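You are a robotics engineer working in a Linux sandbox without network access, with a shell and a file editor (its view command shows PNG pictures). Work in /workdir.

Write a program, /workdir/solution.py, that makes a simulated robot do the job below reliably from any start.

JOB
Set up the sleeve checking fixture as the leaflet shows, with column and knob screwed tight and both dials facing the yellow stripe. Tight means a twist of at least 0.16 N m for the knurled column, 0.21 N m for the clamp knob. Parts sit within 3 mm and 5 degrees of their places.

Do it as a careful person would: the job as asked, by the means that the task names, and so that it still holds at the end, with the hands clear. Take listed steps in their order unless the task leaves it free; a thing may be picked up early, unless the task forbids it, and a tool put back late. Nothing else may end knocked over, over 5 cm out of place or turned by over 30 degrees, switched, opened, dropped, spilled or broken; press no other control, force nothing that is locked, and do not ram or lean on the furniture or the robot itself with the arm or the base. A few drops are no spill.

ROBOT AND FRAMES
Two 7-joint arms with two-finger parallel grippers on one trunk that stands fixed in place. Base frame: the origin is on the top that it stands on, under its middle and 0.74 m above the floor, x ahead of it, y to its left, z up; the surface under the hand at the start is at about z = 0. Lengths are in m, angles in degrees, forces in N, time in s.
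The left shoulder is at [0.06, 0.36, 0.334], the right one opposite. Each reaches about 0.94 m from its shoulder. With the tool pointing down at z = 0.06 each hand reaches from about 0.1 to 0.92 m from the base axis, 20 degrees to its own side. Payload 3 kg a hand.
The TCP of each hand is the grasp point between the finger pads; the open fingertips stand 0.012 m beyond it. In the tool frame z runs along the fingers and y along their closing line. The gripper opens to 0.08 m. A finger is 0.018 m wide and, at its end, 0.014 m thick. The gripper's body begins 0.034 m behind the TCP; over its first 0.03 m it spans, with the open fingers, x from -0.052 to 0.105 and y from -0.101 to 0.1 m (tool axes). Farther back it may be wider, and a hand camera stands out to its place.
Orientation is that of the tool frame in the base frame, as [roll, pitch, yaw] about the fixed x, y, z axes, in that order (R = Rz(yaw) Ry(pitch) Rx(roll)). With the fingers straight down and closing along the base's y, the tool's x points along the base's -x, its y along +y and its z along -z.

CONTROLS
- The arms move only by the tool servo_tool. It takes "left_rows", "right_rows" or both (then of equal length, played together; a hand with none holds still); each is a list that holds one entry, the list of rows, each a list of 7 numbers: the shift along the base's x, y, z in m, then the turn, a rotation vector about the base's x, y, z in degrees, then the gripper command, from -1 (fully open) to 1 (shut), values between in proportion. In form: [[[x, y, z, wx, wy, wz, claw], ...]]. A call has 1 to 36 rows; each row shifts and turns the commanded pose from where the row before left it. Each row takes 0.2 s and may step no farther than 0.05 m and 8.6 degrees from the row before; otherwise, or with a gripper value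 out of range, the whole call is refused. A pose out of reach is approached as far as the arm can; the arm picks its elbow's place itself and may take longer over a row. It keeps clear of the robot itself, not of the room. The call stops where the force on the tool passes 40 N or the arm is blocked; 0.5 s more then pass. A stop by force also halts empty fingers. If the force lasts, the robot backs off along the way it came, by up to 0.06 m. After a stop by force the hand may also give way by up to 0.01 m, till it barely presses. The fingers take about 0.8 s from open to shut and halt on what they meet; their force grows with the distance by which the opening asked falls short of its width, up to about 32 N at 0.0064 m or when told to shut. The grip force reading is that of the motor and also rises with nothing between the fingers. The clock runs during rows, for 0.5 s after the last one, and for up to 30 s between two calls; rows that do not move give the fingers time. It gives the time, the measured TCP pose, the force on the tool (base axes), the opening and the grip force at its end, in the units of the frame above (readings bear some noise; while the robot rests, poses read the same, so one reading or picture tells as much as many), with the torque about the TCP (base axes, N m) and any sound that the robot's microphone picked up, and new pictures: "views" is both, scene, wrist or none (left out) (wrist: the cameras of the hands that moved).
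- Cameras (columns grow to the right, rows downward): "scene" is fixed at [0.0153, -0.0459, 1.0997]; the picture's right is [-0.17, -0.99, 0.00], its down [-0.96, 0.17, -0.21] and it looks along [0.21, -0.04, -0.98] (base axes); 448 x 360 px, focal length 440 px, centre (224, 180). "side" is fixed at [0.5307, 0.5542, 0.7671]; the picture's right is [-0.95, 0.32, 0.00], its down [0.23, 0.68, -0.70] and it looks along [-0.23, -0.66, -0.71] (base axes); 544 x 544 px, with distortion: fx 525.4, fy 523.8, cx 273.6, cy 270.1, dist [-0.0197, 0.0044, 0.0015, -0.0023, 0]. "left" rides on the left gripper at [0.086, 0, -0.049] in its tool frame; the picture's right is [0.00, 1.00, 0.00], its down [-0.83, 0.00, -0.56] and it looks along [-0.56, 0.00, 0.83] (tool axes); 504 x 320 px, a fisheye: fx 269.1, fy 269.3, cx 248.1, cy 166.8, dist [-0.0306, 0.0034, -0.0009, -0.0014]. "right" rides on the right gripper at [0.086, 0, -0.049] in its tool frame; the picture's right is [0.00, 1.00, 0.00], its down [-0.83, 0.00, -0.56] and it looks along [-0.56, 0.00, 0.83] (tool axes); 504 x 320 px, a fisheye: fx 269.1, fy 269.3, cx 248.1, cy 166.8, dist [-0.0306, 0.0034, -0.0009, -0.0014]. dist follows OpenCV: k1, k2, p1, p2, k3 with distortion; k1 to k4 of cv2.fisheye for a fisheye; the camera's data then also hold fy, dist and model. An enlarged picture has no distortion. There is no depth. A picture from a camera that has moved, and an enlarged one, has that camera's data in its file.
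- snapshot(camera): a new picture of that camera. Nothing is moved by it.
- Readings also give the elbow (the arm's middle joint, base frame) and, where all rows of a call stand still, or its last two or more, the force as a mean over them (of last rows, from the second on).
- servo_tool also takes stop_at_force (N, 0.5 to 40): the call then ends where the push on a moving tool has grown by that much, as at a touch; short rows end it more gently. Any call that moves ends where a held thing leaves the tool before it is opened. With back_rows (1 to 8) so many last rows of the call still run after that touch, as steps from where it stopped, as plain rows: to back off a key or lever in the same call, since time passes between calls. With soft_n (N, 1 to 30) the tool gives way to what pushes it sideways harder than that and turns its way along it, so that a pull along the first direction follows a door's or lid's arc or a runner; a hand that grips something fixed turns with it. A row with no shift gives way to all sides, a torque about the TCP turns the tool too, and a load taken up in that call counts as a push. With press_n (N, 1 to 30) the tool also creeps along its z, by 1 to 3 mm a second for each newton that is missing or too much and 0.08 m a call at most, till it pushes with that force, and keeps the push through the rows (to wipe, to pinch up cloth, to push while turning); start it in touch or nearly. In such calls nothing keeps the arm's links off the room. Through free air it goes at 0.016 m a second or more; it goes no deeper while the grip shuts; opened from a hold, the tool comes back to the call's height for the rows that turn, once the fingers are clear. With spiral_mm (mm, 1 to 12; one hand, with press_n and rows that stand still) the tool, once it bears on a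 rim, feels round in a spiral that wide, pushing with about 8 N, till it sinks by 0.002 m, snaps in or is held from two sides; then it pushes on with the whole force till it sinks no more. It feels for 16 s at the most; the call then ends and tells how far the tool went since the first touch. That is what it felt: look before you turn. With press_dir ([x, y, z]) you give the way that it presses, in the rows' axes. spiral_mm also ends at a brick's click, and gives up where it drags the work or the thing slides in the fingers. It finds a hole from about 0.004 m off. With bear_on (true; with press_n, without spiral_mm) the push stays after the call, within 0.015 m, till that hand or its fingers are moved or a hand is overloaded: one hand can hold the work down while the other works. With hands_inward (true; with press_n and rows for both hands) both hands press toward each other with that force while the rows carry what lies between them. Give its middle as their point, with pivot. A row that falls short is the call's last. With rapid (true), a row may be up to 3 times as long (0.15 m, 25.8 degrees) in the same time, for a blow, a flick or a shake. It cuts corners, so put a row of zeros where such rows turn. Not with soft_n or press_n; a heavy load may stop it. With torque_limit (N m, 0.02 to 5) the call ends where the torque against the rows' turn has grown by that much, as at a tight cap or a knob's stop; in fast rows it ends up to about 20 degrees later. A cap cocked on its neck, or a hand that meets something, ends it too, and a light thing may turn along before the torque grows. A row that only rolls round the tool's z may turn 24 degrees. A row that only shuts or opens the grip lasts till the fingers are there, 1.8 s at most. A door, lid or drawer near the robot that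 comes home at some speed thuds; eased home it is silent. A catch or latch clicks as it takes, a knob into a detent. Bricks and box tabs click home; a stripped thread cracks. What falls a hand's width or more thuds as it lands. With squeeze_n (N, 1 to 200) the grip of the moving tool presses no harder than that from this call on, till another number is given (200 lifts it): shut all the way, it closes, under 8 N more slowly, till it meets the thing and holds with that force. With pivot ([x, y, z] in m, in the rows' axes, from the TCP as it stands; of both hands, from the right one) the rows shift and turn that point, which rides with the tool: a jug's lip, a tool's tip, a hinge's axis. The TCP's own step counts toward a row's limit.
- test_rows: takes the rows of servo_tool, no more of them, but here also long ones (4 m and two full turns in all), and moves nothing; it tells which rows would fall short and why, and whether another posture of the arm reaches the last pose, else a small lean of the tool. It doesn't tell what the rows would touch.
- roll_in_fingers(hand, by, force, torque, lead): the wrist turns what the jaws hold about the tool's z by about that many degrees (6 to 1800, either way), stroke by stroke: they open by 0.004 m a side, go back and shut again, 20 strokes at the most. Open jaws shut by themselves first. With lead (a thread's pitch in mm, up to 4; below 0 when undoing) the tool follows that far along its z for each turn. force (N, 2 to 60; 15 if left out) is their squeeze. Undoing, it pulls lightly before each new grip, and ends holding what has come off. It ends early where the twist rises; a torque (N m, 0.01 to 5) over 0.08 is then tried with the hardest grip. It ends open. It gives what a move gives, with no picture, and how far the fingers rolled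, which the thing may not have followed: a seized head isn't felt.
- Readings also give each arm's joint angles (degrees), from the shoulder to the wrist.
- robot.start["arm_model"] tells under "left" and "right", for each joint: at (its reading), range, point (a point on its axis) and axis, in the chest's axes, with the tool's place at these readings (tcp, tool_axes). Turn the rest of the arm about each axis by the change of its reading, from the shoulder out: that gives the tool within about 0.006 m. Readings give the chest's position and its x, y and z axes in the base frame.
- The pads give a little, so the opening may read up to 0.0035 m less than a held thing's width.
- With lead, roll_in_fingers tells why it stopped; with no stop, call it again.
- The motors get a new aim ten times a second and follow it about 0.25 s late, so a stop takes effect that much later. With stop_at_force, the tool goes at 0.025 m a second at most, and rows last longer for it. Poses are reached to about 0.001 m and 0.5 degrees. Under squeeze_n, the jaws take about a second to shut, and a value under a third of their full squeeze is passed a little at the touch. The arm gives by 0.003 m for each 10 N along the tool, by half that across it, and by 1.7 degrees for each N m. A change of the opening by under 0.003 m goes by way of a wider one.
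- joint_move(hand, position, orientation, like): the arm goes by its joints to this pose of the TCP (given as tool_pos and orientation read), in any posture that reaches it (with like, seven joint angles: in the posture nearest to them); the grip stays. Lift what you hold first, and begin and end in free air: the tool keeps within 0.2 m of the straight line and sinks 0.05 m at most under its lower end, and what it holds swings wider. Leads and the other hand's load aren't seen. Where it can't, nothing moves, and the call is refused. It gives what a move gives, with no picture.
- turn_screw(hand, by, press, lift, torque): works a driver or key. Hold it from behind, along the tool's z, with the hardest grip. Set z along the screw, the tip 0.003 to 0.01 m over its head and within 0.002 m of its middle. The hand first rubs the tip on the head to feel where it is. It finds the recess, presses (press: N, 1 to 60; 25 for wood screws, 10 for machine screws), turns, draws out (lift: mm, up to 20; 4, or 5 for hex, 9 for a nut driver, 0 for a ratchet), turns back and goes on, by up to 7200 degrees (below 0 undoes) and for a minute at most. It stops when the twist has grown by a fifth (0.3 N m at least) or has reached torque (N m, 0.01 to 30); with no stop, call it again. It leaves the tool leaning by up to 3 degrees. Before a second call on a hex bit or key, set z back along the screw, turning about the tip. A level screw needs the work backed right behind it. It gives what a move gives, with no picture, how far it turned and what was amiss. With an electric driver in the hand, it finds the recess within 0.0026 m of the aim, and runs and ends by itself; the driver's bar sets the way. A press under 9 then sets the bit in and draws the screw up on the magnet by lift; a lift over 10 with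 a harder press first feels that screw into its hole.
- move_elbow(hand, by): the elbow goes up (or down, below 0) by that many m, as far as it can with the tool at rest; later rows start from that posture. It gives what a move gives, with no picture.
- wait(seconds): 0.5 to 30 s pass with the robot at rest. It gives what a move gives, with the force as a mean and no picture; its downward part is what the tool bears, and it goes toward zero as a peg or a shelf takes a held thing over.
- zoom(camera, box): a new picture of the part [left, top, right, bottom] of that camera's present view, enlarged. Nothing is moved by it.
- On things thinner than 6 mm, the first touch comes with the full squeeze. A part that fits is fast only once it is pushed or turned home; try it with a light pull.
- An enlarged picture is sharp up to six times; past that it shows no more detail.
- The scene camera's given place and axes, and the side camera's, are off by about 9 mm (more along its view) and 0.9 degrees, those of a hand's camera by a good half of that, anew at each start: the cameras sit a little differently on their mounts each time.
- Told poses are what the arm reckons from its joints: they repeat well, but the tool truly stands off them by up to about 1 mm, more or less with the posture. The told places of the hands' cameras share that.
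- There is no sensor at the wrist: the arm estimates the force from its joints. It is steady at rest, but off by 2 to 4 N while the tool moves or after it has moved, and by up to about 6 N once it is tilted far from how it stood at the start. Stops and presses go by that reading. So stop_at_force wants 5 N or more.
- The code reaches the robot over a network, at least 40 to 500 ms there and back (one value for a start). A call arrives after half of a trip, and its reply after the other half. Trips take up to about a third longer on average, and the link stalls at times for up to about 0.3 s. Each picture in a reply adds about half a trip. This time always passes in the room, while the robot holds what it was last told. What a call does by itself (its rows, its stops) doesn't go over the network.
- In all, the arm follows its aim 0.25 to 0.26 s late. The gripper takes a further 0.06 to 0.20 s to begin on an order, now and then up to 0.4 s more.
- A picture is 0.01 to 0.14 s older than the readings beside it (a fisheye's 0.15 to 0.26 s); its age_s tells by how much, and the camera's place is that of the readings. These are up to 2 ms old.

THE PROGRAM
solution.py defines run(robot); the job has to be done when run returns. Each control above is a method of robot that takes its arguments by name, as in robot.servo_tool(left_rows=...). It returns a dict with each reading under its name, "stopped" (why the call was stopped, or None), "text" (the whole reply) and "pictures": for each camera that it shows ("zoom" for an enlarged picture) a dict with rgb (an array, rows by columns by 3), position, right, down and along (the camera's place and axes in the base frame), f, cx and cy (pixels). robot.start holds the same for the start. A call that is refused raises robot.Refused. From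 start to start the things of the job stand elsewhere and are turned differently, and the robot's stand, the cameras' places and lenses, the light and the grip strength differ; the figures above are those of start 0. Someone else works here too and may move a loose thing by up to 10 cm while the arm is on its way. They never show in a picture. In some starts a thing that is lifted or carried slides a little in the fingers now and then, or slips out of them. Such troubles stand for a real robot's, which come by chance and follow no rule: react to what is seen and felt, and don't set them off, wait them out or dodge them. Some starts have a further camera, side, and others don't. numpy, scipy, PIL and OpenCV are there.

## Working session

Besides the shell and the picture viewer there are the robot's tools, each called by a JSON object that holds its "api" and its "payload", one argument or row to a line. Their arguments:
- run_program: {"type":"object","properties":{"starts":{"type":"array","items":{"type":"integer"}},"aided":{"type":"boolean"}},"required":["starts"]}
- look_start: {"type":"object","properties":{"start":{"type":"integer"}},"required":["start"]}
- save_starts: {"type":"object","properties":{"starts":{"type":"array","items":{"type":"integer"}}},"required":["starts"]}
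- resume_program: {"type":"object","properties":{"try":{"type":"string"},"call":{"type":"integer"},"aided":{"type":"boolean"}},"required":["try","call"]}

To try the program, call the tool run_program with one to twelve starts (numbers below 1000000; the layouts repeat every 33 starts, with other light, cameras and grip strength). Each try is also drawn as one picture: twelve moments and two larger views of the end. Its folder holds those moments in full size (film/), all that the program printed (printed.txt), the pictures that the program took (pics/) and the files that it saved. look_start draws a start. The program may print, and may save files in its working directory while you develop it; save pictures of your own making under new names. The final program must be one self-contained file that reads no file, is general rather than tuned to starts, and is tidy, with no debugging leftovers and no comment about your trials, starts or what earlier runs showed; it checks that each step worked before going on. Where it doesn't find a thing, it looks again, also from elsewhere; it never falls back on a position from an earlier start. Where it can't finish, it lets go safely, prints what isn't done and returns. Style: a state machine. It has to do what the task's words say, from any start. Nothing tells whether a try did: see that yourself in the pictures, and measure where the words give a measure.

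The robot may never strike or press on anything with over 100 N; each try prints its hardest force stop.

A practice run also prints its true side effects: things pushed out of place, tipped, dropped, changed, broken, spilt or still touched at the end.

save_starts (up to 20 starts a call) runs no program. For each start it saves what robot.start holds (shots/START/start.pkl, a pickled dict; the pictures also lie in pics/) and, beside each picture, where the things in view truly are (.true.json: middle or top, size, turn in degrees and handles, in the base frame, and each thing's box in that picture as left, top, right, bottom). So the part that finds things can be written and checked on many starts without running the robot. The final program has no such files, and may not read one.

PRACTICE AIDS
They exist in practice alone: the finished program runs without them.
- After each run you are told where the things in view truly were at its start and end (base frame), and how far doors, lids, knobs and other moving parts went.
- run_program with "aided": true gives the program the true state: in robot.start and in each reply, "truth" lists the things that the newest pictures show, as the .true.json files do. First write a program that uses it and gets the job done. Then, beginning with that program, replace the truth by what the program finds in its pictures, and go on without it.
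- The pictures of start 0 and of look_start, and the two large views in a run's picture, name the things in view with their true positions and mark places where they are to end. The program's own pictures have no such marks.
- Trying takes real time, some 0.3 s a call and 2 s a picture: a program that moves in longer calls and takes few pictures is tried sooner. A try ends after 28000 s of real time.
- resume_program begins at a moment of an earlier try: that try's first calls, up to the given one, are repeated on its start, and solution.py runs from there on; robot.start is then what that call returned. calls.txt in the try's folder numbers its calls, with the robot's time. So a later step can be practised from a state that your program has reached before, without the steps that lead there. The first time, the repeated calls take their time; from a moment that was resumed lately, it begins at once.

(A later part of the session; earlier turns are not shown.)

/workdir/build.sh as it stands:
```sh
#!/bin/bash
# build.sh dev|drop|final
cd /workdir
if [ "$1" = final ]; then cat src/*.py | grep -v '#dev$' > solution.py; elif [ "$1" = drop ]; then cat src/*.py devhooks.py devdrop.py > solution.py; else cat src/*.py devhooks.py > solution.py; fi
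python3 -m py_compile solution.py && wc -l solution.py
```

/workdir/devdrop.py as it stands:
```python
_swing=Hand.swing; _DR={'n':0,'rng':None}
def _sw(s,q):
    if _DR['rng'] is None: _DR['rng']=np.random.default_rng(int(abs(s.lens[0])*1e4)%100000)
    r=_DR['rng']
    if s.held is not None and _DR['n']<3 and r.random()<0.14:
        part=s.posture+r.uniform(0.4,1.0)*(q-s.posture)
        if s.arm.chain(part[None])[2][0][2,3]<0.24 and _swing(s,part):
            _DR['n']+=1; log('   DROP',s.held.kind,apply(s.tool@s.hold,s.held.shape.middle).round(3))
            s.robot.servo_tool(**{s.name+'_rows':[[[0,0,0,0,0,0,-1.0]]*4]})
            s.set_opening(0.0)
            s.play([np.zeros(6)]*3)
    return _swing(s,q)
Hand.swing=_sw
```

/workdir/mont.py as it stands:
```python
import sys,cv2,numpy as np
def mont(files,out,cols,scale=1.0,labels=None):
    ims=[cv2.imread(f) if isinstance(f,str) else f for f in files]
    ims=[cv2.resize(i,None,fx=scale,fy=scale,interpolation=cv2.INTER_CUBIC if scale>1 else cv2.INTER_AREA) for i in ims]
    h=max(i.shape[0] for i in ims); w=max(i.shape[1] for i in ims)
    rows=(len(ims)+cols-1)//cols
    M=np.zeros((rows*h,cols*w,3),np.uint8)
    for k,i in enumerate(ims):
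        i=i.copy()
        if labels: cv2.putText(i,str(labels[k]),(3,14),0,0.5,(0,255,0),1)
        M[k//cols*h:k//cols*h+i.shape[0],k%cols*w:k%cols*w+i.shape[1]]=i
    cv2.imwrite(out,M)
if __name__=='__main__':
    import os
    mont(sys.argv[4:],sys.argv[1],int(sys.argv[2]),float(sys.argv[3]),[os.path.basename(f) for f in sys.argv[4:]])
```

```bash
cd /workdir && cat src/k_job.py
```

```text
# ---------------------------------------------------------------- close checks

def seen_shift(picture, thing, blockers, least=FAINT_FIT):
    """How far off its believed place one picture shows a thing, or None if it isn't there."""
    offsets = [np.zeros(3), *(1.5 * MM * heading(degrees) for degrees in range(0, 360, 60))]
    fit = CloseFit(thing.shape, [shifted(thing.pose, offset) for offset in offsets], [picture], blockers,
              (0.5, 0.5, 0.02, 1, 1, 1.5) if thing.shape.loose else FIXED, samples=400)
    fit.guesses[:] = thing.pose
    fit.refine(2.5, 1.2, 0.5).keep(1, 3.5 * MM)
    shift = fit.middles(fit.as_seen(0))[0] - thing.middle
    log('    shift', thing.kind, (shift * 1e3).round(1), round(fit.score[0], 2), picture.n)  #dev
    return shift if fit.score[0] > least else None


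def seen_hold(hand, picture, blockers):
    """The held part's pose in the tool's frame as the picture shows it, or None.

    It may have slid along the pads, and a dial held by its rim may have spun. That it has pivoted between the pads,
    by a little or a lot, is believed only if that suits the picture better.
    """
    tool, believed, best = hand.tool, hand.tool @ hand.hold, (FAINT_FIT, None)
    spins, spread, frame = [0], (3, 3, 0.3, 1, 1.5), axes(tool[:3, 1], tool[:3, 0])
    if hand.held.kind == "dial" and abs(hand.hold[1, 0]) < 0.7:
        spins, spread, frame = (-12, -6, 0, 6, 12), (3, 3, 1.5, 8, 1.5), axes(tool[:3, 1], believed[:3, 0])
    near, far = list(itertools.product((-4, 0, 4), (-3, 0, 3, 7))), list(itertools.product((-10, 0, 10), repeat=2))
    for slides, pivots, handicap in ((near, [0], 0.0), (near, (-24, -12, -5, 0, 5, 12, 24), 0.04),
                                     (far, range(0, 360, 15), 0.2)):
        if slides is far and best[0] > FAIR_FIT:
            break
        guesses = [tool @ pose((x * MM, 0, z * MM), turn(Y, degrees)) @ hand.hold @ about_dial(X, spin)
                   for (x, z), degrees, spin in itertools.product(slides, pivots, spins)]
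        fit = CloseFit(hand.held.shape, guesses, [picture], blockers, (*spread, 15 if handicap else 1.5), frame, 80)
        fit.refine(2.5, 1.2).keep(8)
        fit.guesses[:], fit.samples = fit.poses if slides is far else believed, 400
        fit.refine(0.8, 0.4).keep(1)
        best = max(best, (fit.score[0] - handicap, inverse(tool) @ fit.as_seen(0)[0]), key=lambda option: option[0])
    hold = hand.hold if best[1] is None else best[1]  #dev
    log('    hold', hand.held.kind, ((apply(hold, hand.held.shape.middle) - apply(hand.hold, hand.held.shape.middle)) * 1e3).round(1), np.degrees(rotation_vector(hold[:3, :3] @ hand.hold[:3, :3].T)).round(1), round(best[0], 2), picture.n, round(hand.opening * 1e3, 1), 'tilt', round(angle((tool @ hold)[:3, 2], Z), 1), TRUTH(Thing(hand.held.kind, tool @ hold)))  #dev
    return best[1]


def seen_in_seat(seat, thing, pictures, blockers):
    """The part's pose as the pictures show it in or over its seat, or None."""
    homes, yaw_spread = [seat.pose], 1
    if seat.kind == "dial":
        homes, yaw_spread = pose(seat.pose[:3, 3], upright(thing.pose)[:3, :3]) @ SPINS[::2], 15
    guesses = [raised(home, height * MM) for home in homes for height in (0, 2, 4, 6, 8, 11)]
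    fit = CloseFit(thing.shape, guesses, pictures, blockers, (0.7, 0.7, 6, 2, 2, yaw_spread), samples=300)
    fit.refine(2, 1, 0.5).keep(1)
    log('    seated', seat.kind, ((fit.middles(fit.poses)[0] - apply(seat.pose, thing.shape.middle)) * 1e3).round(1), round(angle(fit.poses[0][:3, 2], Z), 1), round(fit.score[0], 2), fit.edge_scores()[1].round(2), [p.n for p in pictures], TRUTH(thing))  #dev
    return fit.poses[0] if fit.score[0] > FAINT_FIT else None


def is_home(seat, T):
    middle = SHAPES[seat.kind].middle
    return distance(apply(T, middle), apply(seat.pose, middle)) < 2.2 * MM and lean(T) < 4


def steady(picture, cell, base):
    """Corrects a picture's place so that it shows the base just where it stands."""
    shift = seen_shift(picture, base, cell.solids(but=[base]))
    if shift is not None:
        picture.correction, picture.doubt = picture.correction - shift, 0.3 * MM


# ---------------------------------------------------------------- the job

THREAD_PITCH = 1.5
TRIES_PER_SEAT = 14
MOST_SETBACKS = 40


class State(Enum):
    SURVEY = auto()
    CHOOSE = auto()
    SEARCH = auto()
    EXAMINE = auto()
    PLAN = auto()
    DRAG = auto()
    TAKE = auto()
    CARRY = auto()
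    SET_DOWN = auto()
    INSERT = auto()
    SCREW = auto()
    CHECK = auto()
    FACE_DIALS = auto()
    REVIEW = auto()
    RECOVER = auto()
    GIVE_UP = auto()
    DONE = auto()


class Job:
    """The state machine. Each state is a method that returns the next state."""

    def __init__(self, robot):
        self.robot, self.cell = robot, Cell(robot)
        self.base = self.seat = self.thing = self.move = None
        self.to_seat = False
        self.last_seen = {}
        self.setbacks = 0
        self.trouble = "too many tries failed"

    def run(self):
        state = State.SURVEY
        while state is not State.DONE:
            log(state.name, self.thing and self.thing.kind, CLOCK(self))  #dev
            try:
                state = getattr(self, state.name.lower())()
            except (Setback, self.robot.Refused) as setback:
                self.trouble, self.setbacks = str(setback), self.setbacks + 1
                log('   !!', state.name, str(setback)[:150])  #dev
                if isinstance(setback, Slip):
                    self.cell.forget(setback.thing)
                    self.last_seen[setback.thing.kind] = setback.place
                state = State.DONE if state is State.GIVE_UP else State.RECOVER

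    # ---- helpers

    def plan_seating(self, *ignoring):
        """A move of the part straight to its seat, as if these other parts were out of the way; or None."""
        cell, thing, seat = self.cell, self.thing, self.seat
        target = Site(thing.shape, seat.pose @ SPINS[::12 if seat.kind == "bridge" else 1],
                      cell.solids(but=[thing, *ignoring]) + cell.bounds(), depth=seat.depth * MM, drop=seat.drop * MM)
        families = GRIPS[thing.kind]
        if seat.twist:
            families = [[grip for grip in families[0] if abs(grip.tool[0, 3]) < 0.1 * MM]]
        elif seat.kind == "bridge":
            families = [family for family in families if abs(family[0].tilt) <= 20]
        return plan_move(cell, thing, taking_site(cell, thing, ignoring), target, families, ignoring)

    def neighbours(self, *places):
        """The other loose parts near these places, the nearest first."""
        gaps = {other: min(distance(other.middle, place) for place in places) - other.shape.radius
                for other in self.cell.loose_parts() if other is not self.thing}
        return sorted((other for other in gaps if gaps[other] < 0.14), key=gaps.get)

    def turn_to(self, in_the_way):
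        """Goes on with one of these parts instead, unless all have been turned to too often."""
        other = min(in_the_way, key=lambda each: each.shifts, default=None)
        if other is None or other.shifts > 2:
            return False
        other.shifts += 1
        self.thing = other
        return True

    def go_above(self, hand, path):
        """Travels to the free end of a path of tool poses, in a posture from which the arm can follow it.

        The path's other end is shunned from now on, unless the work there is done.
        """
        q, cost = stances(hand, [tool.reshape(1, 4, 4) for tool in path], self.cell.obstacles(hand, but=[self.thing]))
        hand.shunned.append(path[0].reshape(4, 4))
        if not np.isfinite(cost[0]):
            raise Setback(f"the {hand.name} arm does not reach there")
        self.cell.travel(hand, q[0])

    def withdraw(self, hand):
        hand.slide(hovering(hand.tool, hand.carried_balls(), 0.045), stride=0.02)

    def lift(self, hand):
        """Lifts the held part, gently at first, and a little away from a stand that it touches."""
        sidesteps = 5 * MM * np.array([0 * X, *map(heading, range(0, 360, 45))])
        skin = apply(hand.tool @ hand.hold, hand.held.shape.skin)
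        room = clearance(self.cell.fixed[1:], skin + sidesteps[:, None], 0, 5 * MM)
        hand.slide(shifted(hand.tool, sidesteps[room.argmax()] + 0.02 * Z), stride=0.005)
        self.withdraw(hand)

    def let_go(self, hand):
        thing, hand.held = hand.held, None
        thing.pose = hand.tool @ hand.hold
        hand.set_opening(hand.held_width + 6 * MM)
        self.withdraw(hand)

    def close_on(self, thing, move, path, squeeze=200):
        """Goes down the path and shuts the fingers on the part; False if that fails."""
        hand = move.hand
        self.go_above(hand, path)
        hand.set_opening(move.opening)
        hand.creep(backed_off(move.taking))
        picture = self.cell.picture(hand, thing.middle, thing.shape.radius + 0.015)
        shift = seen_shift(picture, thing, self.cell.solids(but=[thing]), max(FAINT_FIT, 0.55 * thing.score))
        if shift is not None:
            taking = shifted(move.taking, shift * [1, 1, 0])
            hand.slide(backed_off(taking, 0.8 * STAND_OFF))
            hand.slide(taking, stop_at_force=10)
            if hand.at(taking):
                hand.set_opening(0.0, squeeze_n=squeeze)
                log('    closed', round(hand.opening * 1e3, 1), np.round(hand.reading('wrist_force'), 1))  #dev
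                if hand.pinches(move.grip.width) and hand.opening < move.grip.width + (2 if self.to_seat else 6) * MM:
                    hand.shunned.pop()
                    return True
                hand.set_opening(move.opening)
            log('    missed', ((inverse(taking) @ hand.tool)[:3, 3] * 1e3).round(1))  #dev
            hand.slide(backed_off(taking), stride=0.015)
        self.withdraw(hand)
        return False

    def look_at_hold(self, hand):
        """Takes a picture of the held part and what is under it, and notes how it sits in the fingers."""
        shape = hand.held.shape
        picture = self.cell.picture(hand, apply(hand.tool @ hand.hold, shape.middle) - 0.012 * Z, shape.radius + 0.03)
        hold = seen_hold(hand, picture, self.cell.solids())
        if hold is not None:
            hand.hold = hold
        return picture

    def aim_anew(self):
        """Suits the end of the move to how the part now sits in the fingers."""
        self.move.leaving = plan_leaving(self.cell, self.move.hand, self.move.target)
        if self.move.leaving is None:
            raise Setback(f"the {self.thing.kind} has shifted too far in the fingers")

    def confirm(self, seat, thing, least_views=1):
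        """Looks at a seat from up to three sides, and notes whether the part is home in it."""
        middle, pictures = apply(seat.pose, thing.shape.middle), []
        for view in range(1, 4):
            picture = self.cell.look(middle, max(0.07, thing.shape.radius + 0.02), 0.27, (42, 54, 66), pictures, thing)
            if picture:
                steady(picture, self.cell, self.base)
                pictures.append(picture)
            if pictures and view >= least_views:
                seen = seen_in_seat(seat, thing, pictures, self.cell.solids(but=[thing]))
                if seen is not None and is_home(seat, seen):
                    return self.fill(seat, thing, seen)
        seat.filled_by, thing.fitted = None, False
        return False

    @staticmethod
    def fill(seat, thing, seen):
        thing.pose = pose(seat.pose[:3, 3], upright(seen)[:3, :3]) if seat.kind == "dial" else seat.pose
        seat.filled_by, thing.fitted = thing, True
        return True

    def on_thread(self):
        return bool(self.seat.twist and np.isfinite(self.seat.height_of(self.thing)))

    # ---- states

    def survey(self):
        self.cell.rise()
        self.base = survey(self.cell, self.setbacks)
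        return State.CHOOSE

    def choose(self):
        """Takes up the first seat that is still empty, and a part for it."""
        self.seat = next((seat for seat in self.cell.seats if seat.filled_by is None), None)
        if self.seat is None:
            return State.FACE_DIALS
        self.seat.tries += 1
        if self.seat.tries > TRIES_PER_SEAT:
            self.trouble = f"the {self.seat.kind} could not be put in its place"
            return State.GIVE_UP
        parts = [thing for thing in self.cell.loose_parts() if thing.kind == self.seat.kind]
        if all(thing.doubtful for thing in parts) and (not parts or self.seat.tries % 5 == 1):
            return State.SEARCH
        self.thing = min(parts, key=lambda thing: (thing.doubtful, distance(thing.middle, self.seat.pose[:3, 3])
                                                   + 0.3 * thing.mishaps))
        return State.EXAMINE

    def search(self):
        search(self.cell, self.seat.kind, self.last_seen.get(self.seat.kind))
        if any(thing.kind == self.seat.kind for thing in self.cell.loose_parts()):
            return State.CHOOSE
        self.trouble = f"no {self.seat.kind} was found"
        return State.GIVE_UP

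    def examine(self):
        thing, seat, place = self.thing, self.seat, self.thing.middle
        if not examine(self.cell, thing):
            self.last_seen[thing.kind] = place
            find_parts(self.cell, list(filter(None, [overview(self.cell, place * [1, 1, 0])])), [thing.kind])
            return State.CHOOSE
        if not seat.twist and np.isfinite(seat.height_of(thing)) and is_home(seat, thing.pose):
            self.fill(seat, thing, thing.pose)
            return State.CHOOSE
        return State.PLAN

    def plan(self):
        """Plans a move to the seat; failing that, one that clears the way or gives a better grip."""
        cell, thing, seat = self.cell, self.thing, self.seat
        loose = cell.loose_parts()
        in_the_way = in_contact(thing, thing.pose, loose, (0.008, 0.02, 0.04), -2.5 * MM)
        if not in_the_way and thing.kind == seat.kind:
            in_the_way = in_contact(thing, seat.pose, loose, (0.0, 0.02, 0.04), 1 * MM)
            self.move, self.to_seat = None if in_the_way else self.plan_seating(), True
            if self.move:
                return State.TAKE
            near = self.neighbours(thing.middle, seat.pose[:3, 3])
            if not in_the_way and near and self.plan_seating(*near):
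                in_the_way = [other for other in near if self.plan_seating(other)] or near
        if self.turn_to(in_the_way):
            return State.EXAMINE
        self.move, self.to_seat = None if self.on_thread() else plan_setting_down(cell, thing), False
        if self.move:
            return State.TAKE
        thing.mishaps += 1
        for hand in cell.hands:
            hand.shunned.clear()
        self.move = None if self.on_thread() or thing.mishaps % 2 == 0 else plan_dragging(cell, thing)
        if self.move:
            return State.DRAG
        if self.turn_to(self.neighbours(thing.middle)):
            return State.EXAMINE
        raise Setback(f"there is no way to grip the {thing.kind}")

    def drag(self):
        """Draws a part that can't be gripped out into the open, with the shut fingertips on its top."""
        move, hand = self.move, self.move.hand
        way = (move.leaving - move.taking)[:3, 3]
        log('    drag', hand.name, 'tilt', round(angle(move.taking[:3, 2], -Z)), round(move.cost, 1), move.taking[:3, 3].round(4), way.round(3))  #dev
        path = dragging_path(move.taking, move.leaving)
        self.go_above(hand, path)
        hand.set_opening(0.0)
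        hand.creep(path[2])
        hand.creep(raised(move.taking, 6 * MM), leeway=8 * MM)
        if hand.slide(raised(hand.tool, move.taking[2, 3] - hand.tool[2, 3] - 4 * MM), stride=0.002, stop_at_force=6):
            log('    pressed', ((hand.tool - move.taking)[:3, 3] * 1e3).round(1), hand.reading('wrist_force'))  #dev
            hand.play([np.zeros(6)] * 3 + [np.r_[way / 12, 0, 0, 0]] * 12, press_n=6, press_dir=[0, 0, -1])
            log('    dragged', ((hand.tool - move.taking)[:3, 3] * 1e3).round(1), hand.reading('wrist_force'))  #dev
            self.thing.pose = shifted(self.thing.pose, 0.8 * way)
        self.withdraw(hand)
        return State.EXAMINE

    def take(self):
        move, thing, hand = self.move, self.thing, self.move.hand
        log('    plan', hand.name, 'tilt', move.grip.tilt, 'cost', round(move.cost, 1), 'open', round((move.opening - move.grip.width) * 500, 1), 'to_seat', self.to_seat, 'pad', (inverse(move.grip.tool)[:3, 3] * 1e3).round(1), 'leave', move.leaving[:3, 3].round(4))  #dev
        if not self.close_on(thing, move, taking_site(self.cell, thing).path(move.taking, move.grip)):
            thing.mishaps += 1
            return State.CHOOSE
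        hand.hold, hand.held_width = inverse(move.grip.tool), max(move.grip.width, hand.opening)
        if self.on_thread():
            return State.SCREW
        hand.held = thing
        self.lift(hand)
        if thing.kind == "bridge":
            self.look_at_hold(hand)
            self.aim_anew()
        return State.CARRY

    def carry(self):
        """Brings the part over its target, and makes sure that it can be left there as it now sits."""
        move, hand = self.move, self.move.hand
        for _ in range(2):
            grip = Grip(inverse(hand.hold), hand.held_width, 0.0, 0.0)
            self.go_above(hand, move.target.path(move.leaving, grip))
            hand.shunned.pop()
            self.look_at_hold(hand)
            self.aim_anew()
            if np.linalg.norm(rotation_vector(move.leaving[:3, :3] @ hand.tool[:3, :3].T)) < 0.2:
                break
        return State.INSERT if self.to_seat else State.SET_DOWN

    def set_down(self):
        hand, leaving = self.move.hand, self.move.leaving
        hand.shunned.append(leaving)
        hand.slide(pose(np.r_[leaving[:2, 3], hand.tool[2, 3]], leaving[:3, :3]))
        touched = hand.slide(raised(leaving, 0.015), stop_at_force=14)
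        if not hand.at(raised(leaving, 0.015), 30 * MM if touched else 4 * MM, 4):
            raise Setback(f"the {hand.name} hand was held up")
        if not touched:
            hand.slide(raised(leaving, -2.5 * MM), stride=0.002, stop_at_force=6)
        hand.shunned.pop()
        self.let_go(hand)
        return State.CHOOSE

    def line_up(self):
        """Brings the part just over its seat and looks at both; the tool's pose that then puts it home."""
        seat, hand, leaving = self.seat, self.move.hand, self.move.leaving
        seated = pose(seat.pose[:3, 3], (leaving @ hand.hold)[:3, :3])
        receiver = min(self.cell.of_kind(seat.receiver), key=lambda thing: distance(thing.middle, seated[:3, 3]))
        hand.slide(pose(np.r_[leaving[:2, 3], hand.tool[2, 3]], leaving[:3, :3]))
        hand.creep(raised(seated @ inverse(hand.hold), (seat.depth + 6) * MM))
        shift = seen_shift(self.look_at_hold(hand), receiver,
                           self.cell.solids(but=[receiver]) + hand.held.shape.placed(hand.tool @ hand.hold))
        return shifted(seated, 0 * Z if shift is None else shift * [1, 1, 0]) @ inverse(hand.hold)

    def lower(self, aim, drop):
        """Lowers the part and, where it stands on a rim, feels for the way in; True once it is in."""
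        seat, hand = self.seat, self.move.hand
        depth = seat.depth * MM
        hand.slide(raised(aim, depth + 4 * MM), stride=0.003, twist=2)
        stopped = hand.slide(raised(aim, drop if drop > MM else -1.5 * MM), stride=0.003, stop_at_force=9)
        heights = [np.inf, (hand.tool @ hand.hold)[2, 3] - seat.pose[2, 3]]
        log('    down', round(heights[-1] * 1e3, 1), 'drop', round(drop * 1e3, 1), bool(stopped), ((hand.tool - aim)[:2, 3] * 1e3).round(1), np.round(hand.reading('wrist_force'), 1))  #dev
        inside = depth - 1.5 * MM if seat.twist else max(drop + 2.5 * MM, depth / 2)
        while inside < heights[-1] < heights[-2] - 3 * MM:
            hand.play([np.zeros(6)], press_n=10, spiral_mm=4 if heights[-1] > depth - 8 * MM else 2.5,
                      press_dir=[0, 0, -1])
            log('    spiral', round(((hand.tool @ hand.hold)[2, 3] - seat.pose[2, 3]) * 1e3, 1), ((hand.tool - aim)[:2, 3] * 1e3).round(1))  #dev
            self.look_at_hold(hand)
            heights.append((hand.tool @ hand.hold)[2, 3] - seat.pose[2, 3])
        held = hand.tool @ hand.hold
        beside = distance(apply(held, (depth - heights[-1]) * Z)[:2], seat.pose[:2, 3])
        log('    beside', round(beside * 1e3, 1), round(lean(held), 1))  #dev
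        return -5 * MM < heights[-1] < inside + MM and lean(held) < 12 and beside < 8 * MM

    def insert(self):
        """Puts the part in its seat; where that fails, it is lifted for another go, and later gripped anew."""
        seat, move, hand = self.seat, self.move, self.move.hand
        drop = (move.leaving @ hand.hold)[2, 3] - seat.pose[2, 3]
        hand.shunned.append(move.leaving)
        aim = self.line_up()
        if hand.at(aim, seat.depth * MM + 0.02, 10) and self.lower(aim, drop):
            hand.shunned.pop()
            if seat.twist:
                return State.SCREW
            self.let_go(hand)
            return State.CHECK
        move.failures += 1
        if move.failures > 2:
            raise Setback(f"the {seat.kind} does not go in")
        self.lift(hand)
        return State.CARRY

    def screw(self):
        """Turns the part down two turns at a time, following it by sight, until it is home and bears the twist."""
        hand, seat, thing, grip = self.move.hand, self.seat, self.thing, self.move.grip
        thing.pose, hand.held = hand.tool @ hand.hold, None
        height, tight = thing.pose[2, 3] - seat.pose[2, 3], False
        for _ in range(8):
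            last_turns = height < 1.5 * THREAD_PITCH * MM
            reply = hand.call("roll_in_fingers", hand=hand.name, by=720, force=15, torque=1.4 * seat.twist,
                              lead=THREAD_PITCH * (0.3 if last_turns else 1))
            hand.set_opening(grip.width + 12 * MM)
            log('    roll', round(((hand.tool @ hand.hold)[2, 3] - seat.pose[2, 3]) * 1e3, 1), round(angle(hand.tool[:3, 2], -Z), 1), reply['stopped'], reply['fingers rolled'])  #dev
            picture = self.cell.picture(hand, thing.middle, thing.shape.radius + 0.03)
            seen = seen_in_seat(seat, thing, [picture], self.cell.solids(but=[thing]))
            height = max(0.0, height - 2 * THREAD_PITCH * MM if seen is None else seen[2, 3] - seat.pose[2, 3])
            thing.pose = raised(seat.pose, height)
            hand.slide(pose(thing.pose[:3, 3], upright(hand.tool @ inverse(grip.tool))[:3, :3]) @ grip.tool,
                       stride=0.003, twist=2)
            tight = last_turns and height < 2 * MM and hand.tighten() > 1.1 * seat.twist
            if tight:
                break
        self.withdraw(hand)
        if not tight:
            raise Setback(f"the {seat.kind} did not tighten")
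        return State.CHECK

    def check(self):
        self.confirm(self.seat, self.thing)
        return State.CHOOSE

    def face_dials(self):
        """Turns each dial in its bush until it is seen to face the stripe."""
        for seat in (seat for seat in self.cell.seats if seat.kind == "dial"):
            self.thing = dial = seat.filled_by
            if not self.confirm(seat, dial, 2):
                return State.CHOOSE
            log('    facing', round(angle(dial.pose[:3, 0], seat.pose[:3, 0]), 1))  #dev
            if angle(dial.pose[:3, 0], seat.pose[:3, 0]) > 2.5:
                seat.tries += 1
                if seat.tries > TRIES_PER_SEAT:
                    return State.GIVE_UP
                self.turn_dial(dial)
                return State.FACE_DIALS
        return State.REVIEW

    def turn_dial(self, dial):
        option = plan_turning(self.cell, dial, self.base.pose[:3, :3])
        if option is None:
            raise Setback("there is no way to turn the dial")
        move, path, degrees = option
        hand = move.hand
        log('    turn', hand.name, round(degrees), round(move.cost, 1))  #dev
        if self.close_on(dial, move, path, squeeze=12):
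            count = int(abs(degrees) / 6) + 1
            for done in range(0, count, 36):
                hand.play([np.r_[0, 0, 0, 0, 0, degrees / count]] * min(36, count - done))
            dial.pose = pose(dial.pose[:3, 3], upright(hand.tool @ inverse(move.grip.tool))[:3, :3])
            hand.set_opening(move.grip.width + 6 * MM)
            self.withdraw(hand)

    def review(self):
        """Makes sure that what the bridge doesn't lock in is still home, and takes the hands away."""
        for seat in self.cell.seats:
            if seat.kind in ("sleeve", "bridge", "knob") and not self.confirm(seat, seat.filled_by):
                return State.CHOOSE
        self.cell.rise()
        print("The fixture is set up.")
        return State.DONE

    def recover(self):
        """Gets the hands clear, and puts down what one of them still holds."""
        if self.setbacks > MOST_SETBACKS or (self.base is None and self.setbacks > 2):
            return State.GIVE_UP
        for hand in self.cell.hands:
            if hand.held is None and hand.asked_opening < hand.opening - 3 * MM:
                hand.set_opening(hand.opening + 8 * MM)
            if not self.cell.is_parked(hand):
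                self.withdraw(hand)
            if hand.held:
                self.look_at_hold(hand)
                self.thing, self.to_seat = hand.held, False
                self.thing.pose = hand.tool @ hand.hold
                for site in resting_sites(self.cell, self.thing, [hand], (hand.tool, hand.hold)):
                    self.move.target, self.move.leaving = site, plan_leaving(self.cell, hand, site)
                    if self.move.leaving is not None:
                        return State.CARRY
                return State.GIVE_UP
        return State.CHOOSE if self.base else State.SURVEY

    def give_up(self):
        undone = [seat.kind for seat in self.cell.seats if seat.filled_by is None]
        print(f"Not done: {', '.join(undone) or ('facing the dials' if self.base else 'anything')} ({self.trouble}).")
        for hand in self.cell.hands:
            if hand.held:
                hand.slide(raised(hand.tool, -hand.tool[2, 3]), stop_at_force=8)
                self.let_go(hand)
        self.cell.rise()
        return State.DONE


def run(robot):
    Job(robot).run()
```

```bash
cd /workdir && ./build.sh final && cat lg.sh && ./lg.sh 048_start216 "left the tool" 170 | head -90
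```

```text
2791 solution.py
#!/bin/bash
# lg.sh run [from-pattern] : compact log
sed -n "/${2:-SURVEY}/,\$p" runs/$1/log.txt | grep -v "^CHOOSE\|^PLAN\|^CARRY\|^CHECK\|^INSERT\|^EXAMINE\|^RECOVER\|shift base\|      stop.*\(spiral\|roll_in\)" | sed -e 's/ real=.*//; s/truth err//; s/\[ */[/g; s/  */ /g' | cut -c1-${3:-170}
```

```bash
cd /workdir && cat devhooks.py dv.py tmp/b1.py tmp/m1.py
```

```text
import builtins,pickle,time
_LOG=open('log.txt','w')
def log(*a): builtins.print(*a,file=_LOG,flush=True)
PICLOG=[]; _T0=time.time(); _TR={}
NAMES={'rest button':'button','centring spigot':'spigot','guide pillar':'pillar','master sleeve':'sleeve','gauge bridge':'bridge','thick washer':'washer','stem bush':'bush','dial gauge':'dial','knurled column':'column','clamp knob':'knob'}
def CLOCK(job): return f"t={job.cell.hands[0].readings.get('time_s',0):.0f} real={time.time()-_T0:.0f} cpu={time.process_time():.0f}"
def TRUTH(thing):
    m=[(distance(t['centre'],thing.middle),t) for t in _TR.get('t',[]) if NAMES.get(t['name'])==thing.kind]
    if not m: return ''
    t=min(m,key=lambda v:v[0])[1]
    return f"| truth err {((thing.middle-t['centre'])*1e3).round(1)} tilt {t['tilt']} yaw {t['yaw']}"
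_cp=Cell.picture
def _picture(s,hand,target,radius):
    p=_cp(s,hand,target,radius)
    PICLOG.append(dict(hand=hand.name,target=target,readings={k:v for k,v in hand.readings.items() if k.startswith(('left_','right_'))},fix=hand.calibration.mount_fix.copy(),offset=hand.calibration.offset.copy(),
        things=[(t.kind,t.pose.copy(),t.fitted,t is hand.held) for t in s.things],hold=hand.hold,outline=s.outline,truth=_TR.get('t')))
    p.n=len(PICLOG)-1
    pickle.dump(PICLOG,open('piclog.pkl','wb')); return p
Cell.picture=_picture
_run=run
def run(robot):
    z=robot.zoom
    class R:
        def __getattr__(s,n): return getattr(robot,n)
        def zoom(s,**k):
            r=z(**k)
            if r.get('truth'): _TR['t']=r['truth'] if isinstance(r['truth'],list) else r['truth'].get('things',[])
            return r
    try: _run(R())
    except Exception:
        import traceback; log(traceback.format_exc()); raise
    log('END',round(time.time()-_T0))
_call=Hand.call
_TRACE=open('trace.txt','w')
def _c(s,control,**a):
    rows=a.get(s.name+'_rows')
    d={k:v for k,v in a.items() if not k.endswith('_rows') and k not in('like','hand')}
    if rows: d['sum']=(np.sum(rows[0],axis=0)[:6]*[1e3,1e3,1e3,1,1,1]).round(1).tolist(); d['n']=len(rows[0]); d['claw']=round(rows[0][-1][6],2)
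    if 'position' in d: d['position']=np.round(d['position'],3).tolist(); d['orientation']=np.round(d['orientation']).tolist()
    try: r=_call(s,control,**a)
    except Exception as e:
        builtins.print(s.name,control,d,'EXC',e,file=_TRACE,flush=True); log('      exc',s.name,control,str(e)[:150]); raise
    builtins.print(r['time_s'],s.name,control,d,'->',np.round(s.reading('tool_pos'),4).tolist(),s.reading('orientation'),'F',s.reading('wrist_force'),s.reading('wrist_torque'),'gap',s.opening,'q',s.reading('joint angles'),r['stopped'] or '',file=_TRACE,flush=True)
    if r['stopped'] and a.get('stop_at_force',99)>9: log('      stop',r['time_s'],control,d,r['stopped'][:200])
    return r
Hand.call=_c
def EXTRA(r): return {k:v for k,v in r.items() if not k.startswith(('left_','right_','chest','time_s','text','stopped','pictures','truth'))}
_sv=Job.survey
def _survey(s):
    r=_sv(s); pickle.dump(([(t.kind,t.pose) for t in s.cell.things],s.cell.outline),open('things.pkl','wb')); return r
Job.survey=_survey
# offline helpers
import glob,json,os,sys,pickle,time
exec(''.join(open(f).read() for f in sorted(glob.glob('/workdir/src/*.py'))))
from mont import mont
log=print
def TRUTH(t): return ''
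def CLOCK(j): return ''
def loadpic(f,cal=None,blockers=()):
    c=json.load(open(f[:-3]+'json')); c['rgb']=cv2.imread(f)[...,::-1].copy()
    if cal is None: cal=Calibration()
    if isinstance(cal,np.ndarray): cal=Calibration(cal)
    return Picture(c,cal,blockers)
def overlay(pic,items,scale=1.0,edges=False,blockers=(),text=None):
    im=cv2.resize(pic.rgb[...,::-1].copy(),None,fx=scale,fy=scale,interpolation=cv2.INTER_CUBIC)
    if edges:
        for u,cl in zip(pic.edges,pic.claimed[1:]):
            x,y=np.rint((u+0.5)*scale-0.5).astype(int)
            if 0<=x<im.shape[1] and 0<=y<im.shape[0]: im[y,x]=(0,0,255) if cl else (255,255,0)
    for shape,T in items:
        f=Fit(shape,[T],[pic],blockers); p,d,w=f.edges_in(0,5000); W,away,_,_=f.match(0,p,d); u=pic.project(W)[0][0]
        for ui,wi,ri in zip(u,w[0],away[0]):
            x,y=np.rint((ui+0.5)*scale-0.5).astype(int)
            if wi>0: cv2.rectangle(im,(x,y),(x+(scale>1.4),y+(scale>1.4)),(0,255,0) if ri<0.3*MM+f.pixel_size(0)[0,0] else (255,0,255),-1)
    if text: cv2.putText(im,text,(3,32),0,0.5,(0,255,255),1)
    return im
PAL=np.array([(60,110,160),(200,200,200),(40,40,40),(0,220,220),(0,120,255),(0,0,200),(255,60,0),(0,200,0),(255,0,255)],np.uint8)
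class Stub:
    def __init__(s,k): s.start=pickle.load(open(f'/workdir/shots/{k%33}/start.pkl','rb'))
def loadrun(d,n=None,usefix=True):
    """cell and pictures of a run that had devhooks"""
    k=int(d.split('start')[1]); c=Cell(Stub(k)); L=pickle.load(open(d+'/piclog.pkl','rb')); fs=sorted(glob.glob(d+'/pics/*zoom.png'),key=lambda f:int(os.path.basename(f).split('_')[0])); pics=[]
    H={h.name:h for h in c.hands}
    for i,(f,l) in enumerate(zip(fs,L)):
        if usefix: H[l['hand']].calibration.mount_fix=l['fix']; H[l['hand']].calibration.offset=l.get('offset',np.zeros(3))
        if n is not None and (i>=n if isinstance(n,int) else i not in n): continue
        c.hands[0].readings.update(l['readings']); p=loadpic(f,H[l['hand']].calibration,[s for h in c.hands for s in h.solids()]); p.hand=l['hand']; p.n=i; p.target=l['target']; p.tool=H[l['hand']].tool; pics.append(p)
    for h in c.hands:
        own=[loadpic0(f) for f,l in zip(fs[:21],L) if l['hand']==h.name]
        if own: h.calibration.learn_wood(own)
    return c,pics
class loadpic0:
    def __init__(s,f): s.rgb=cv2.imread(f)[...,::-1]
NAMES={'rest button':'button','centring spigot':'spigot','guide pillar':'pillar','master sleeve':'sleeve','gauge bridge':'bridge','thick washer':'washer','stem bush':'bush','dial gauge':'dial','knurled column':'column','clamp knob':'knob','fixture leaflet':'leaflet','gauge parts board':'parts board','pin block':'pin block'}
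def truth(k):
    S={}
    for f in glob.glob(f'/workdir/shots/{k%33}/pics/*.true.json'):
        for t in json.load(open(f))['things']: S[(t['name'],tuple(t['centre']))]=dict(t,kind=NAMES[t['name']])
    return list(S.values())

def tilt(t): return angle(t.pose[:3,2],Z)
def report(c,k):
    tr=truth(k); bad=0
    for t in tr:
        if t['kind'] not in COUNTS: continue
        m=[(distance(x.middle,t['centre']),x) for x in c.of_kind(t['kind'])]
        d,x=min(m,key=lambda v:v[0]) if m else (9,None)
        if d>0.004 or abs(tilt(x)-t['tilt'])>6 and abs(180-tilt(x)-t['tilt'])>6 or (tilt(x)>150 and t['kind'] not in('bridge','washer')): print('   ',t['kind'],t['centre'],t['tilt'],'MISSING' if d>0.03 else f'err {((x.middle-t["centre"])*1e3).round(1)} tilt {tilt(x):.0f}')
    for x in c.things:
        if x.kind in COUNTS and not any(t['kind']==x.kind and distance(x.middle,t['centre'])<0.03 for t in tr): print('    FALSE',x.kind,x.middle.round(3),round(x.score,2))

def state(d,n=-1):
    """job with the things as believed at picture n of a run"""
    k=int(d.split('start')[1]); L=pickle.load(open(d+'/piclog.pkl','rb')); l=L[n]; j=Job(Stub(k)); c=j.cell; c.outline=l['outline']
    c.things=[Thing(a,b.copy(),0.7,fitted=f) for a,b,f,h in l['things']]; j.base=c.of_kind('base')[0]; c.seats=seats_on(j.base)
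    for h in c.hands: h.readings[h.name+'_joint angles']=np.degrees(c.parking[h])
    return j,c

def show(d,ns,kind,T,out='/workdir/tmp/o.png',scale=1.0,refine=True,cols=True):
    c,pics=loadrun(d,ns); j,cc=state(d,ns[0]); bl=[s for t in cc.things if distance(t.middle,apply(T,SHAPES[kind].middle))>0.012 for s in t.solids()]
    for p in pics: cc.explain(p)
    f=Fit(SHAPES[kind],shaken(T,SHAPES[kind]),pics,bl,samples=300)
    if refine: f.refine(2,1,.5)
    f.keep(1); print(kind,'edge',f.edge_scores(),'colour',f.colour_scores().round(2),f.middles(f.poses)[0].round(4),'tilt',round(angle(f.poses[0][:3,2],Z)))
    ims=[overlay(p,[(SHAPES[kind],f.as_seen(k)[0])],scale,edges=not cols,blockers=bl) for k,p in enumerate(pics)]
    rows=[np.hstack(ims)]+([np.hstack([cv2.resize(PAL[p.colours],None,fx=scale,fy=scale,interpolation=0) for p in pics])] if cols else [])
    cv2.imwrite(out,np.vstack(rows)); return f,pics

def surveyed(d):
    k=int(d.split('start')[1]); things,outline=pickle.load(open(d+'/things.pkl','rb')); j=Job(Stub(k)); c=j.cell; c.outline=outline
    c.things=[Thing(a,b,0.7) for a,b in things]; j.base=c.of_kind('base')[0]; c.seats=seats_on(j.base)
    for h in c.hands: h.readings[h.name+'_joint angles']=np.degrees(c.parking[h])
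    return j,c

def calibrated(d,ns):
    """pictures with the final calibration, and the surveyed cell"""
    cc,pics=loadrun(d,ns); L=pickle.load(open(d+'/piclog.pkl','rb'))
    for h in cc.hands:
        l=[l for l in L if l['hand']==h.name][-1]; h.calibration.mount_fix=l['fix']; h.calibration.offset=l['offset']
    j,c=surveyed(d)
    for p in pics: c.explain(p)
    return c,pics
def crop(p,P,r,size=250,items=(),edges=False,colours=False,blockers=()):
    im=cv2.resize(PAL[p.colours],None,fx=2,fy=2,interpolation=0) if colours else overlay(p,items,2.0,edges=edges,blockers=blockers)
    u=p.project(np.array(P))[0]*2; s=p.f*2/distance(p.eye,P)*r; h=size/2
    im=cv2.warpAffine(im,np.array([[h/s,0,h-u[0]*h/s],[0,h/s,h-u[1]*h/s]]),(size,size),flags=cv2.INTER_CUBIC); cv2.putText(im,str(p.n),(3,15),0,0.5,(0,255,255),1); return im
def grid(ims,n,out='/workdir/tmp/o.png'):
    ims=ims+[ims[0]*0]*(-len(ims)%n); cv2.imwrite(out,np.vstack([np.hstack(ims[i:i+n]) for i in range(0,len(ims),n)]))
def seeing(pics,P): return [p for p in pics if p.inside(p.project(np.array(P))[0],10)]

def topview(c,P,r=0.16,size=330,extra=(),text=''):
    t=np.linspace(r,-r,size); G=np.stack(np.meshgrid(P[0]+t,P[1]+t,indexing='ij'),-1); im=np.zeros((size,size,3),np.uint8)+np.uint8([60,110,160]); H=np.zeros((size,size))
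    def px(W): return np.column_stack([(r-(W[:,1]-P[1]))/(2*r)*size,(r-(W[:,0]-P[0]))/(2*r)*size]).astype(np.int32)
    items=[(s,(200,200,200)) for s in c.fixed[1:]]+[(s,{'base':(60,60,60),'leaflet':(200,230,230),'pin block':(170,170,170),'parts board':(150,150,150)}.get(x.kind,(0,160,0) if x.fitted else (0,220,255))) for x in c.things for s in x.solids()]
    for s,col in sorted(items,key=lambda v:v[0].skin(1)[:,2].max()):
        W=s.skin(max(s.half.max()/6,0.003)); W=W[W[:,2]>-0.002]
        if len(W)>2: h=cv2.convexHull(px(W)); cv2.fillPoly(im,[h],col); cv2.polylines(im,[h],True,(0,0,0))
    for s in extra: cv2.polylines(im,[cv2.convexHull(px(s.skin(0.01)))],True,(255,0,255))
    cv2.circle(im,(size//2,size//2),3,(0,0,255),-1); cv2.putText(im,text,(3,15),0,0.5,(255,0,0),2); return im
def built(j,c,upto):
    """fills the seats before the first one of this kind with the nearest parts"""
    for s in c.seats:
        if s.kind==upto: break
        m=[t for t in c.loose_parts() if t.kind==s.kind]
        t=m[0] if m else Thing(s.kind,s.pose)
        if not m: c.things.append(t)
        t.pose=s.pose; t.fitted=True; s.filled_by=t
def why(c,t):
    src=taking_site(c,t); room=[f for f in GRIPS[t.kind] if src.has_room(f).any()]
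    reach=[(f,h) for f in room for h in c.hands if np.isfinite(src.reach(h,f,c.obstacles(h,but=[t]))).any()]
    ok=sorted({(round(f[0].width*1e3),f[0].tilt,h.name[0]) for f,h in reach if any(np.isfinite(src.best_way(g,src.reach(h,f,None))[0]) for g in f)})
    return f"room {sorted({(round(f[0].width*1e3),f[0].tilt) for f in room})} reach {len(reach)} ok {ok}"
from dv import *
d=sys.argv[1]; kind=sys.argv[2]; first=int(sys.argv[3]); true=np.array(eval(sys.argv[4]))
j,cc=state(d,first); L=pickle.load(open(d+'/piclog.pkl','rb'))
ns=[i for i,l in enumerate(L) if i>=first and distance(l['target'],true)<0.17][:int(sys.argv[5]) if len(sys.argv)>5 else 30]
c,pics=loadrun(d,ns); shown=[]
for p in pics:
    cc.explain(p)
    if not p.shows(true[None])[0]: continue
    shown.append(p)
    t=time.time(); cs=candidates(kind,[p],cc)
    print(p.n,round(distance(p.eye,true),2),round(time.time()-t,1),[(round(x.score,2),int(distance(x.middle,true)*1e3),int(tilt(x))) for x in cs[:4]])
ims=[np.vstack([cv2.resize(p.rgb[...,::-1],(320,320)),cv2.resize(PAL[p.colours],(320,320),interpolation=0)]) for p in shown[:4]]
cv2.imwrite('tmp/o.png',np.hstack(ims))
from dv import *
d=sys.argv[1]; ns=[int(a) for a in sys.argv[2:]]
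c,pics=loadrun(d,ns)
for p in pics: print(p.n,p.hand,np.round(p.target,3),p.eye.round(3))
ims=[np.vstack([cv2.resize(p.rgb[...,::-1],(320,320)),cv2.resize(PAL[p.colours],(320,320),interpolation=0)]) for p in pics]
cv2.imwrite('tmp/o.png',np.hstack(ims))
```

```bash
cd /workdir && ./lg.sh 048_start216 "!!" 150 | grep -v "^    \(shift\|hold\|plan\)" | tail -n +1 | awk '/pillar/{f=1} f' | head -110
```

```text
 examine pillar 0.68 [0.358 0.408 0.05 ] -> [0.3576 0.4079 0.0497] tilt 0 [157, 158] [157, 158] False | [-0.4 -1.1 -0.3] tilt 0 yaw -93.0
TAKE pillar t=1322
 plan left tilt 10 cost 7.7 open 8.0 to_seat True pad [-10.8 0. 64.1] leave [0.3401 -0.0068 0.074 ]
 shift pillar [-0.1 0.3 0. ] 0.64 159
 closed 19.7 [-0.7 2.5 0.6]
 exc left joint_move the pillar slipped out of the fingers
 !! CARRY the pillar slipped out of the fingers
SEARCH pillar t=1343
 candidate pillar 0.46 [0.288 0.098 0.006] | [-143.7 -93.9 -4.4] tilt 90 yaw -165.0
 examine pillar 0.5 [0.288 0.098 0.006] -> [0.283 0.0479 0.0265] tilt 85 [161, 162, 163, 164] [163, 164] False | [-149. -144.1 16.5] tilt 90 yaw -165.
 examine pillar 0.51 [0.283 0.048 0.026] -> [0.2842 0.0583 0.0262] tilt 91 [165, 166] [165, 166] False | [-147.8 -133.7 16.2] tilt 90 yaw -165.0
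TAKE pillar t=1384
 plan right tilt 72 cost 12.8 open 8.0 to_seat True pad [-59. 0. 28.2] leave [0.3324 -0.0021 0.0738]
 shift pillar [-1.8 -0.1 -0.4] 0.32 167
 closed 0.0 [-4.6 0.3 7.1]
 missed [1. 0.2 -3.5]
 examine pillar 0.49 [0.284 0.058 0.026] -> [0.2833 0.0491 0.0283] tilt 90 [168, 169, 170, 171] [170, 171] False | [-148.7 -142.9 18.3] tilt 90 yaw -1
TAKE pillar t=1431
 plan left tilt -36 cost 9.2 open 8.0 to_seat True pad [32.4 0. 56.7] leave [0.3448 -0.0114 0.0739]
 shift pillar [1.6 0.4 0.4] 0.41 172
 closed 0.0 [-10.1 2.8 8.6]
 missed [1.6 -4.2 -1.1]
 examine pillar 0.45 [0.283 0.049 0.028] -> [0.2914 0.03 -0.0043] tilt 91 [173, 174, 175, 176] [173, 175] False | [-140.6 -162. -14.3] tilt 90 yaw -16
 candidate pillar 0.45 [0.308 0.188 0.004] | [-124.3 -4.1 -5.6] tilt 90 yaw -165.0
 examine pillar 0.44 [0.308 0.188 0.004] -> [0.3095 0.1876 0.0026] tilt 90 [178, 179, 180, 181] [180, 181] False | [-122.5 -4.4 -7.4] tilt 90 yaw -165
 candidate pillar 0.43 [0.287 0.089 0.023] | [-145.2 -102.7 12.9] tilt 90 yaw -165.0
 examine pillar 0.36 [0.287 0.089 0.023] -> [0.2809 0.0848 0.0289] tilt 90 [182, 183, 184, 185] [183, 184] False | [-151.1 -107.2 18.9] tilt 90 yaw -1
 candidate pillar 0.4 [0.338 -0.047 0.009] | [-94.3 -238.5 -1.3] tilt 90 yaw -165.0
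 examine pillar 0.49 [0.338 -0.047 0.009] -> [0.3376 -0.0462 0.0058] tilt 90 [186, 187, 188, 189] [187, 189] False | [-94.4 -238.2 -4.2] tilt 90 yaw -
 examine pillar 0.48 [0.338 -0.046 0.006] -> [0.3377 -0.0463 0.0054] tilt 90 [190, 191, 192] [190, 192] False | [-94.3 -238.3 -4.6] tilt 90 yaw -165.0
 examine dial 0.57 [0.44 -0.071 0.009] -> [0.4398 -0.0705 0.0081] tilt 89 [193, 194] [193, 194] False | [-0.2 0.5 -0.9] tilt 90 yaw 62.0
TAKE dial t=1599
 plan left tilt 0.0 cost -1.1 open 7.3 to_seat False pad [-29. -0. 5.4] leave [0.3846 0.5432 0.0172]
 shift dial [-0.2 -0.2 -0. ] 0.61 195
 closed 7.0 [-0.8 0.7 -0.8]
 hold dial [0.1 0.1 -0.4] [0.1 0.3 -0.1] 0.65 196 7.0 tilt 89.8 | [0.3 -1.4 -0.1] tilt 90 yaw -165.0
SET_DOWN dial t=1657
 examine pillar 0.46 [0.338 -0.046 0.005] -> [0.3372 -0.0465 0.0058] tilt 90 [197, 198, 199, 200] [197, 199] False | [-94.8 -238.5 -4.2] tilt 90 yaw -
TAKE pillar t=1694
 plan left tilt 0.0 cost 1.5 open 8.2 to_seat False pad [12.6 -42. 17.2] leave [0.1694 -0.0078 0.0268]
 shift pillar [-0. 1.2 -1. ] 0.46 201
 closed 0.0 [0.1 1.1 0.3]
 missed [-0.3 0. -0.1]
 examine pillar 0.44 [0.337 -0.047 0.006] -> [0.3371 -0.0461 0.0058] tilt 90 [202, 203, 204, 205] [202, 205] False | [-94.9 -238.1 -4.2] tilt 90 yaw -
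 examine bush 0.81 [0.426 0.041 0.01 ] -> [0.4257 0.0401 0.0101] tilt 1 [206, 207] [206, 207] False | [-0.3 -0.9 0.1] tilt 0 yaw 102.0
TAKE bush t=1790
 plan left tilt 0 cost 0.7 open 8.0 to_seat False pad [0. 0. 18.5] leave [0.18 0. 0.0185]
 shift bush [0.2 0.2 0.1] 0.75 208
 closed 19.1 [-1.6 0.4 -0.6]
 hold bush [-1.5 0.1 1.2] [0. 0.1 -0. ] 0.7 209 19.1 tilt 0.3 | [-0.6 -0.1 -0.4] tilt 1 yaw -126.0
SET_DOWN bush t=1815
 examine pillar 0.4 [0.337 -0.046 0.006] -> [0.3366 -0.0463 0.0052] tilt 90 [210, 211, 212, 213] [211, 213] False | [-95.4 -238.3 -4.8] tilt 90 yaw -1
TAKE pillar t=1851
 plan left tilt 0.0 cost 1.9 open 5.3 to_seat False pad [11.5 -42. 17.9] leave [0.1494 0.1484 0.0264]
 shift pillar [0. 0.5 -0.4] 0.41 214
 closed 0.0 [1.6 0.1 -0.3]
 missed [0.1 1. 0.3]
 examine pillar 0.46 [0.337 -0.046 0.005] -> [0.3375 -0.0462 0.0059] tilt 90 [215, 216, 217, 218] [215, 218] False | [-94.5 -238.2 -4.1] tilt 90 yaw -
 !! PLAN there is no way to grip the pillar
SEARCH pillar t=1942
 candidate pillar 0.48 [0.361 -0.044 0.052] | [-70.6 -236.4 42.3] tilt 90 yaw -165.0
 examine pillar 0.4 [0.361 -0.044 0.052] -> [0.3497 -0.047 0.0372] tilt 96 [220, 221, 222, 223] [220, 222] False | [-82.3 -239. 27.2] tilt 90 yaw -165
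 candidate pillar 0.44 [0.329 -0.044 0.054] | [-103.1 -236.5 44. ] tilt 90 yaw -165.0
 examine pillar 0.49 [0.329 -0.044 0.054] -> [0.362 -0.044 0.0066] tilt 104 [224, 225, 226] [225, 226] True | [-70. -236. -3.4] tilt 90 yaw -165.0
 candidate pillar 0.56 [0.278 -0.041 0.045] | [-153.9 -233. 35.2] tilt 90 yaw -165.0
 examine pillar 0.45 [0.278 -0.041 0.045] -> [0.3321 -0.0498 0.0128] tilt 92 [228, 229, 230, 231] [229, 230] True | [-99.9 -241.8 2.8] tilt 90 yaw -16
 candidate pillar 0.55 [0.282 0.054 0.029] | [-149.9 -137.5 19.2] tilt 90 yaw -165.0
 examine pillar 0.5 [0.282 0.054 0.029] -> [0.2832 0.0488 0.0283] tilt 90 [232, 233, 234, 235] [234, 235] False | [-148.8 -143.2 18.3] tilt 90 yaw -16
 examine pillar 0.51 [0.283 0.049 0.028] -> [0.2839 0.0477 0.0268] tilt 91 [236, 237] [236, 237] False | [-148.1 -144.3 16.8] tilt 90 yaw -165.0
TAKE pillar t=2045
 plan right tilt 60 cost 12.7 open 8.0 to_seat True pad [-37.6 0. 30.5] leave [0.3464 -0.0026 0.0568]
 shift pillar [-0. 0. 0.1] 0.2 238
 examine pillar 0.5 [0.284 0.048 0.027] -> [0.2834 0.0485 0.0279] tilt 87 [239, 240, 241, 242] [241, 242] False | [-148.6 -143.5 17.9] tilt 90 yaw -16
TAKE pillar t=2082
 plan left tilt -30 cost 9.2 open 8.0 to_seat True pad [31. 0. 62.7] leave [0.343 -0.0096 0.0788]
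 shift pillar [1.7 -0.1 0.3] 0.4 243
 closed 3.5 [-8.3 4.5 10.5]
 missed [3.1 -2.1 -2.1]
 examine pillar 0.46 [0.283 0.048 0.028] -> [0.2888 0.1122 0.0016] tilt 87 [244, 245, 246, 247] [246, 247] False | [-143.2 -79.8 -8.4] tilt 90 yaw -16
 candidate pillar 0.44 [0.316 -0.041 0.038] | [-116.2 -233.3 28.3] tilt 90 yaw -165.0
 examine pillar 0.43 [0.316 -0.041 0.038] -> [0.3447 -0.0496 0.0121] tilt 95 [249, 250, 251, 252] [251, 252] False | [-87.3 -241.6 2.1] tilt 90 yaw -1
 candidate pillar 0.4 [0.312 0.186 0.009] | [-119.5 -6. -0.8] tilt 90 yaw -165.0
 examine pillar 0.47 [0.312 0.186 0.009] -> [0.3304 0.1894 -0.0004] tilt 91 [253, 254, 255, 256] [253, 254] False | [-101.6 -2.6 -10.4] tilt 90 yaw -1
 candidate pillar 0.37 [0.288 0.1 0.031] | [-144.5 -91.8 20.7] tilt 90 yaw -165.0
 examine pillar 0.44 [0.288 0.1 0.031] -> [0.2912 0.1095 -0.0043] tilt 92 [257, 258, 259, 260] [258, 260] False | [-140.8 -82.5 -14.3] tilt 90 yaw -16
 candidate pillar 0.36 [0.341 0.186 0.01 ] | [-91.2 -6.2 0.2] tilt 90 yaw -165.0
 examine pillar 0.49 [0.341 0.186 0.01 ] -> [0.3373 0.1861 -0.0015] tilt 89 [261, 262, 263, 264] [261, 264] False | [-94.7 -5.9 -11.5] tilt 90 yaw -16
 candidate pillar 0.35 [0.288 0.044 0.041] | [-143.8 -147.7 31.5] tilt 90 yaw -165.0
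 examine pillar 0.53 [0.288 0.044 0.041] -> [0.2851 0.0745 0.025 ] tilt 89 [265, 266] [265, 266] False | [-146.9 -117.5 15. ] tilt 90 yaw -165.0
GIVE_UP pillar t=2240
END 2411
```

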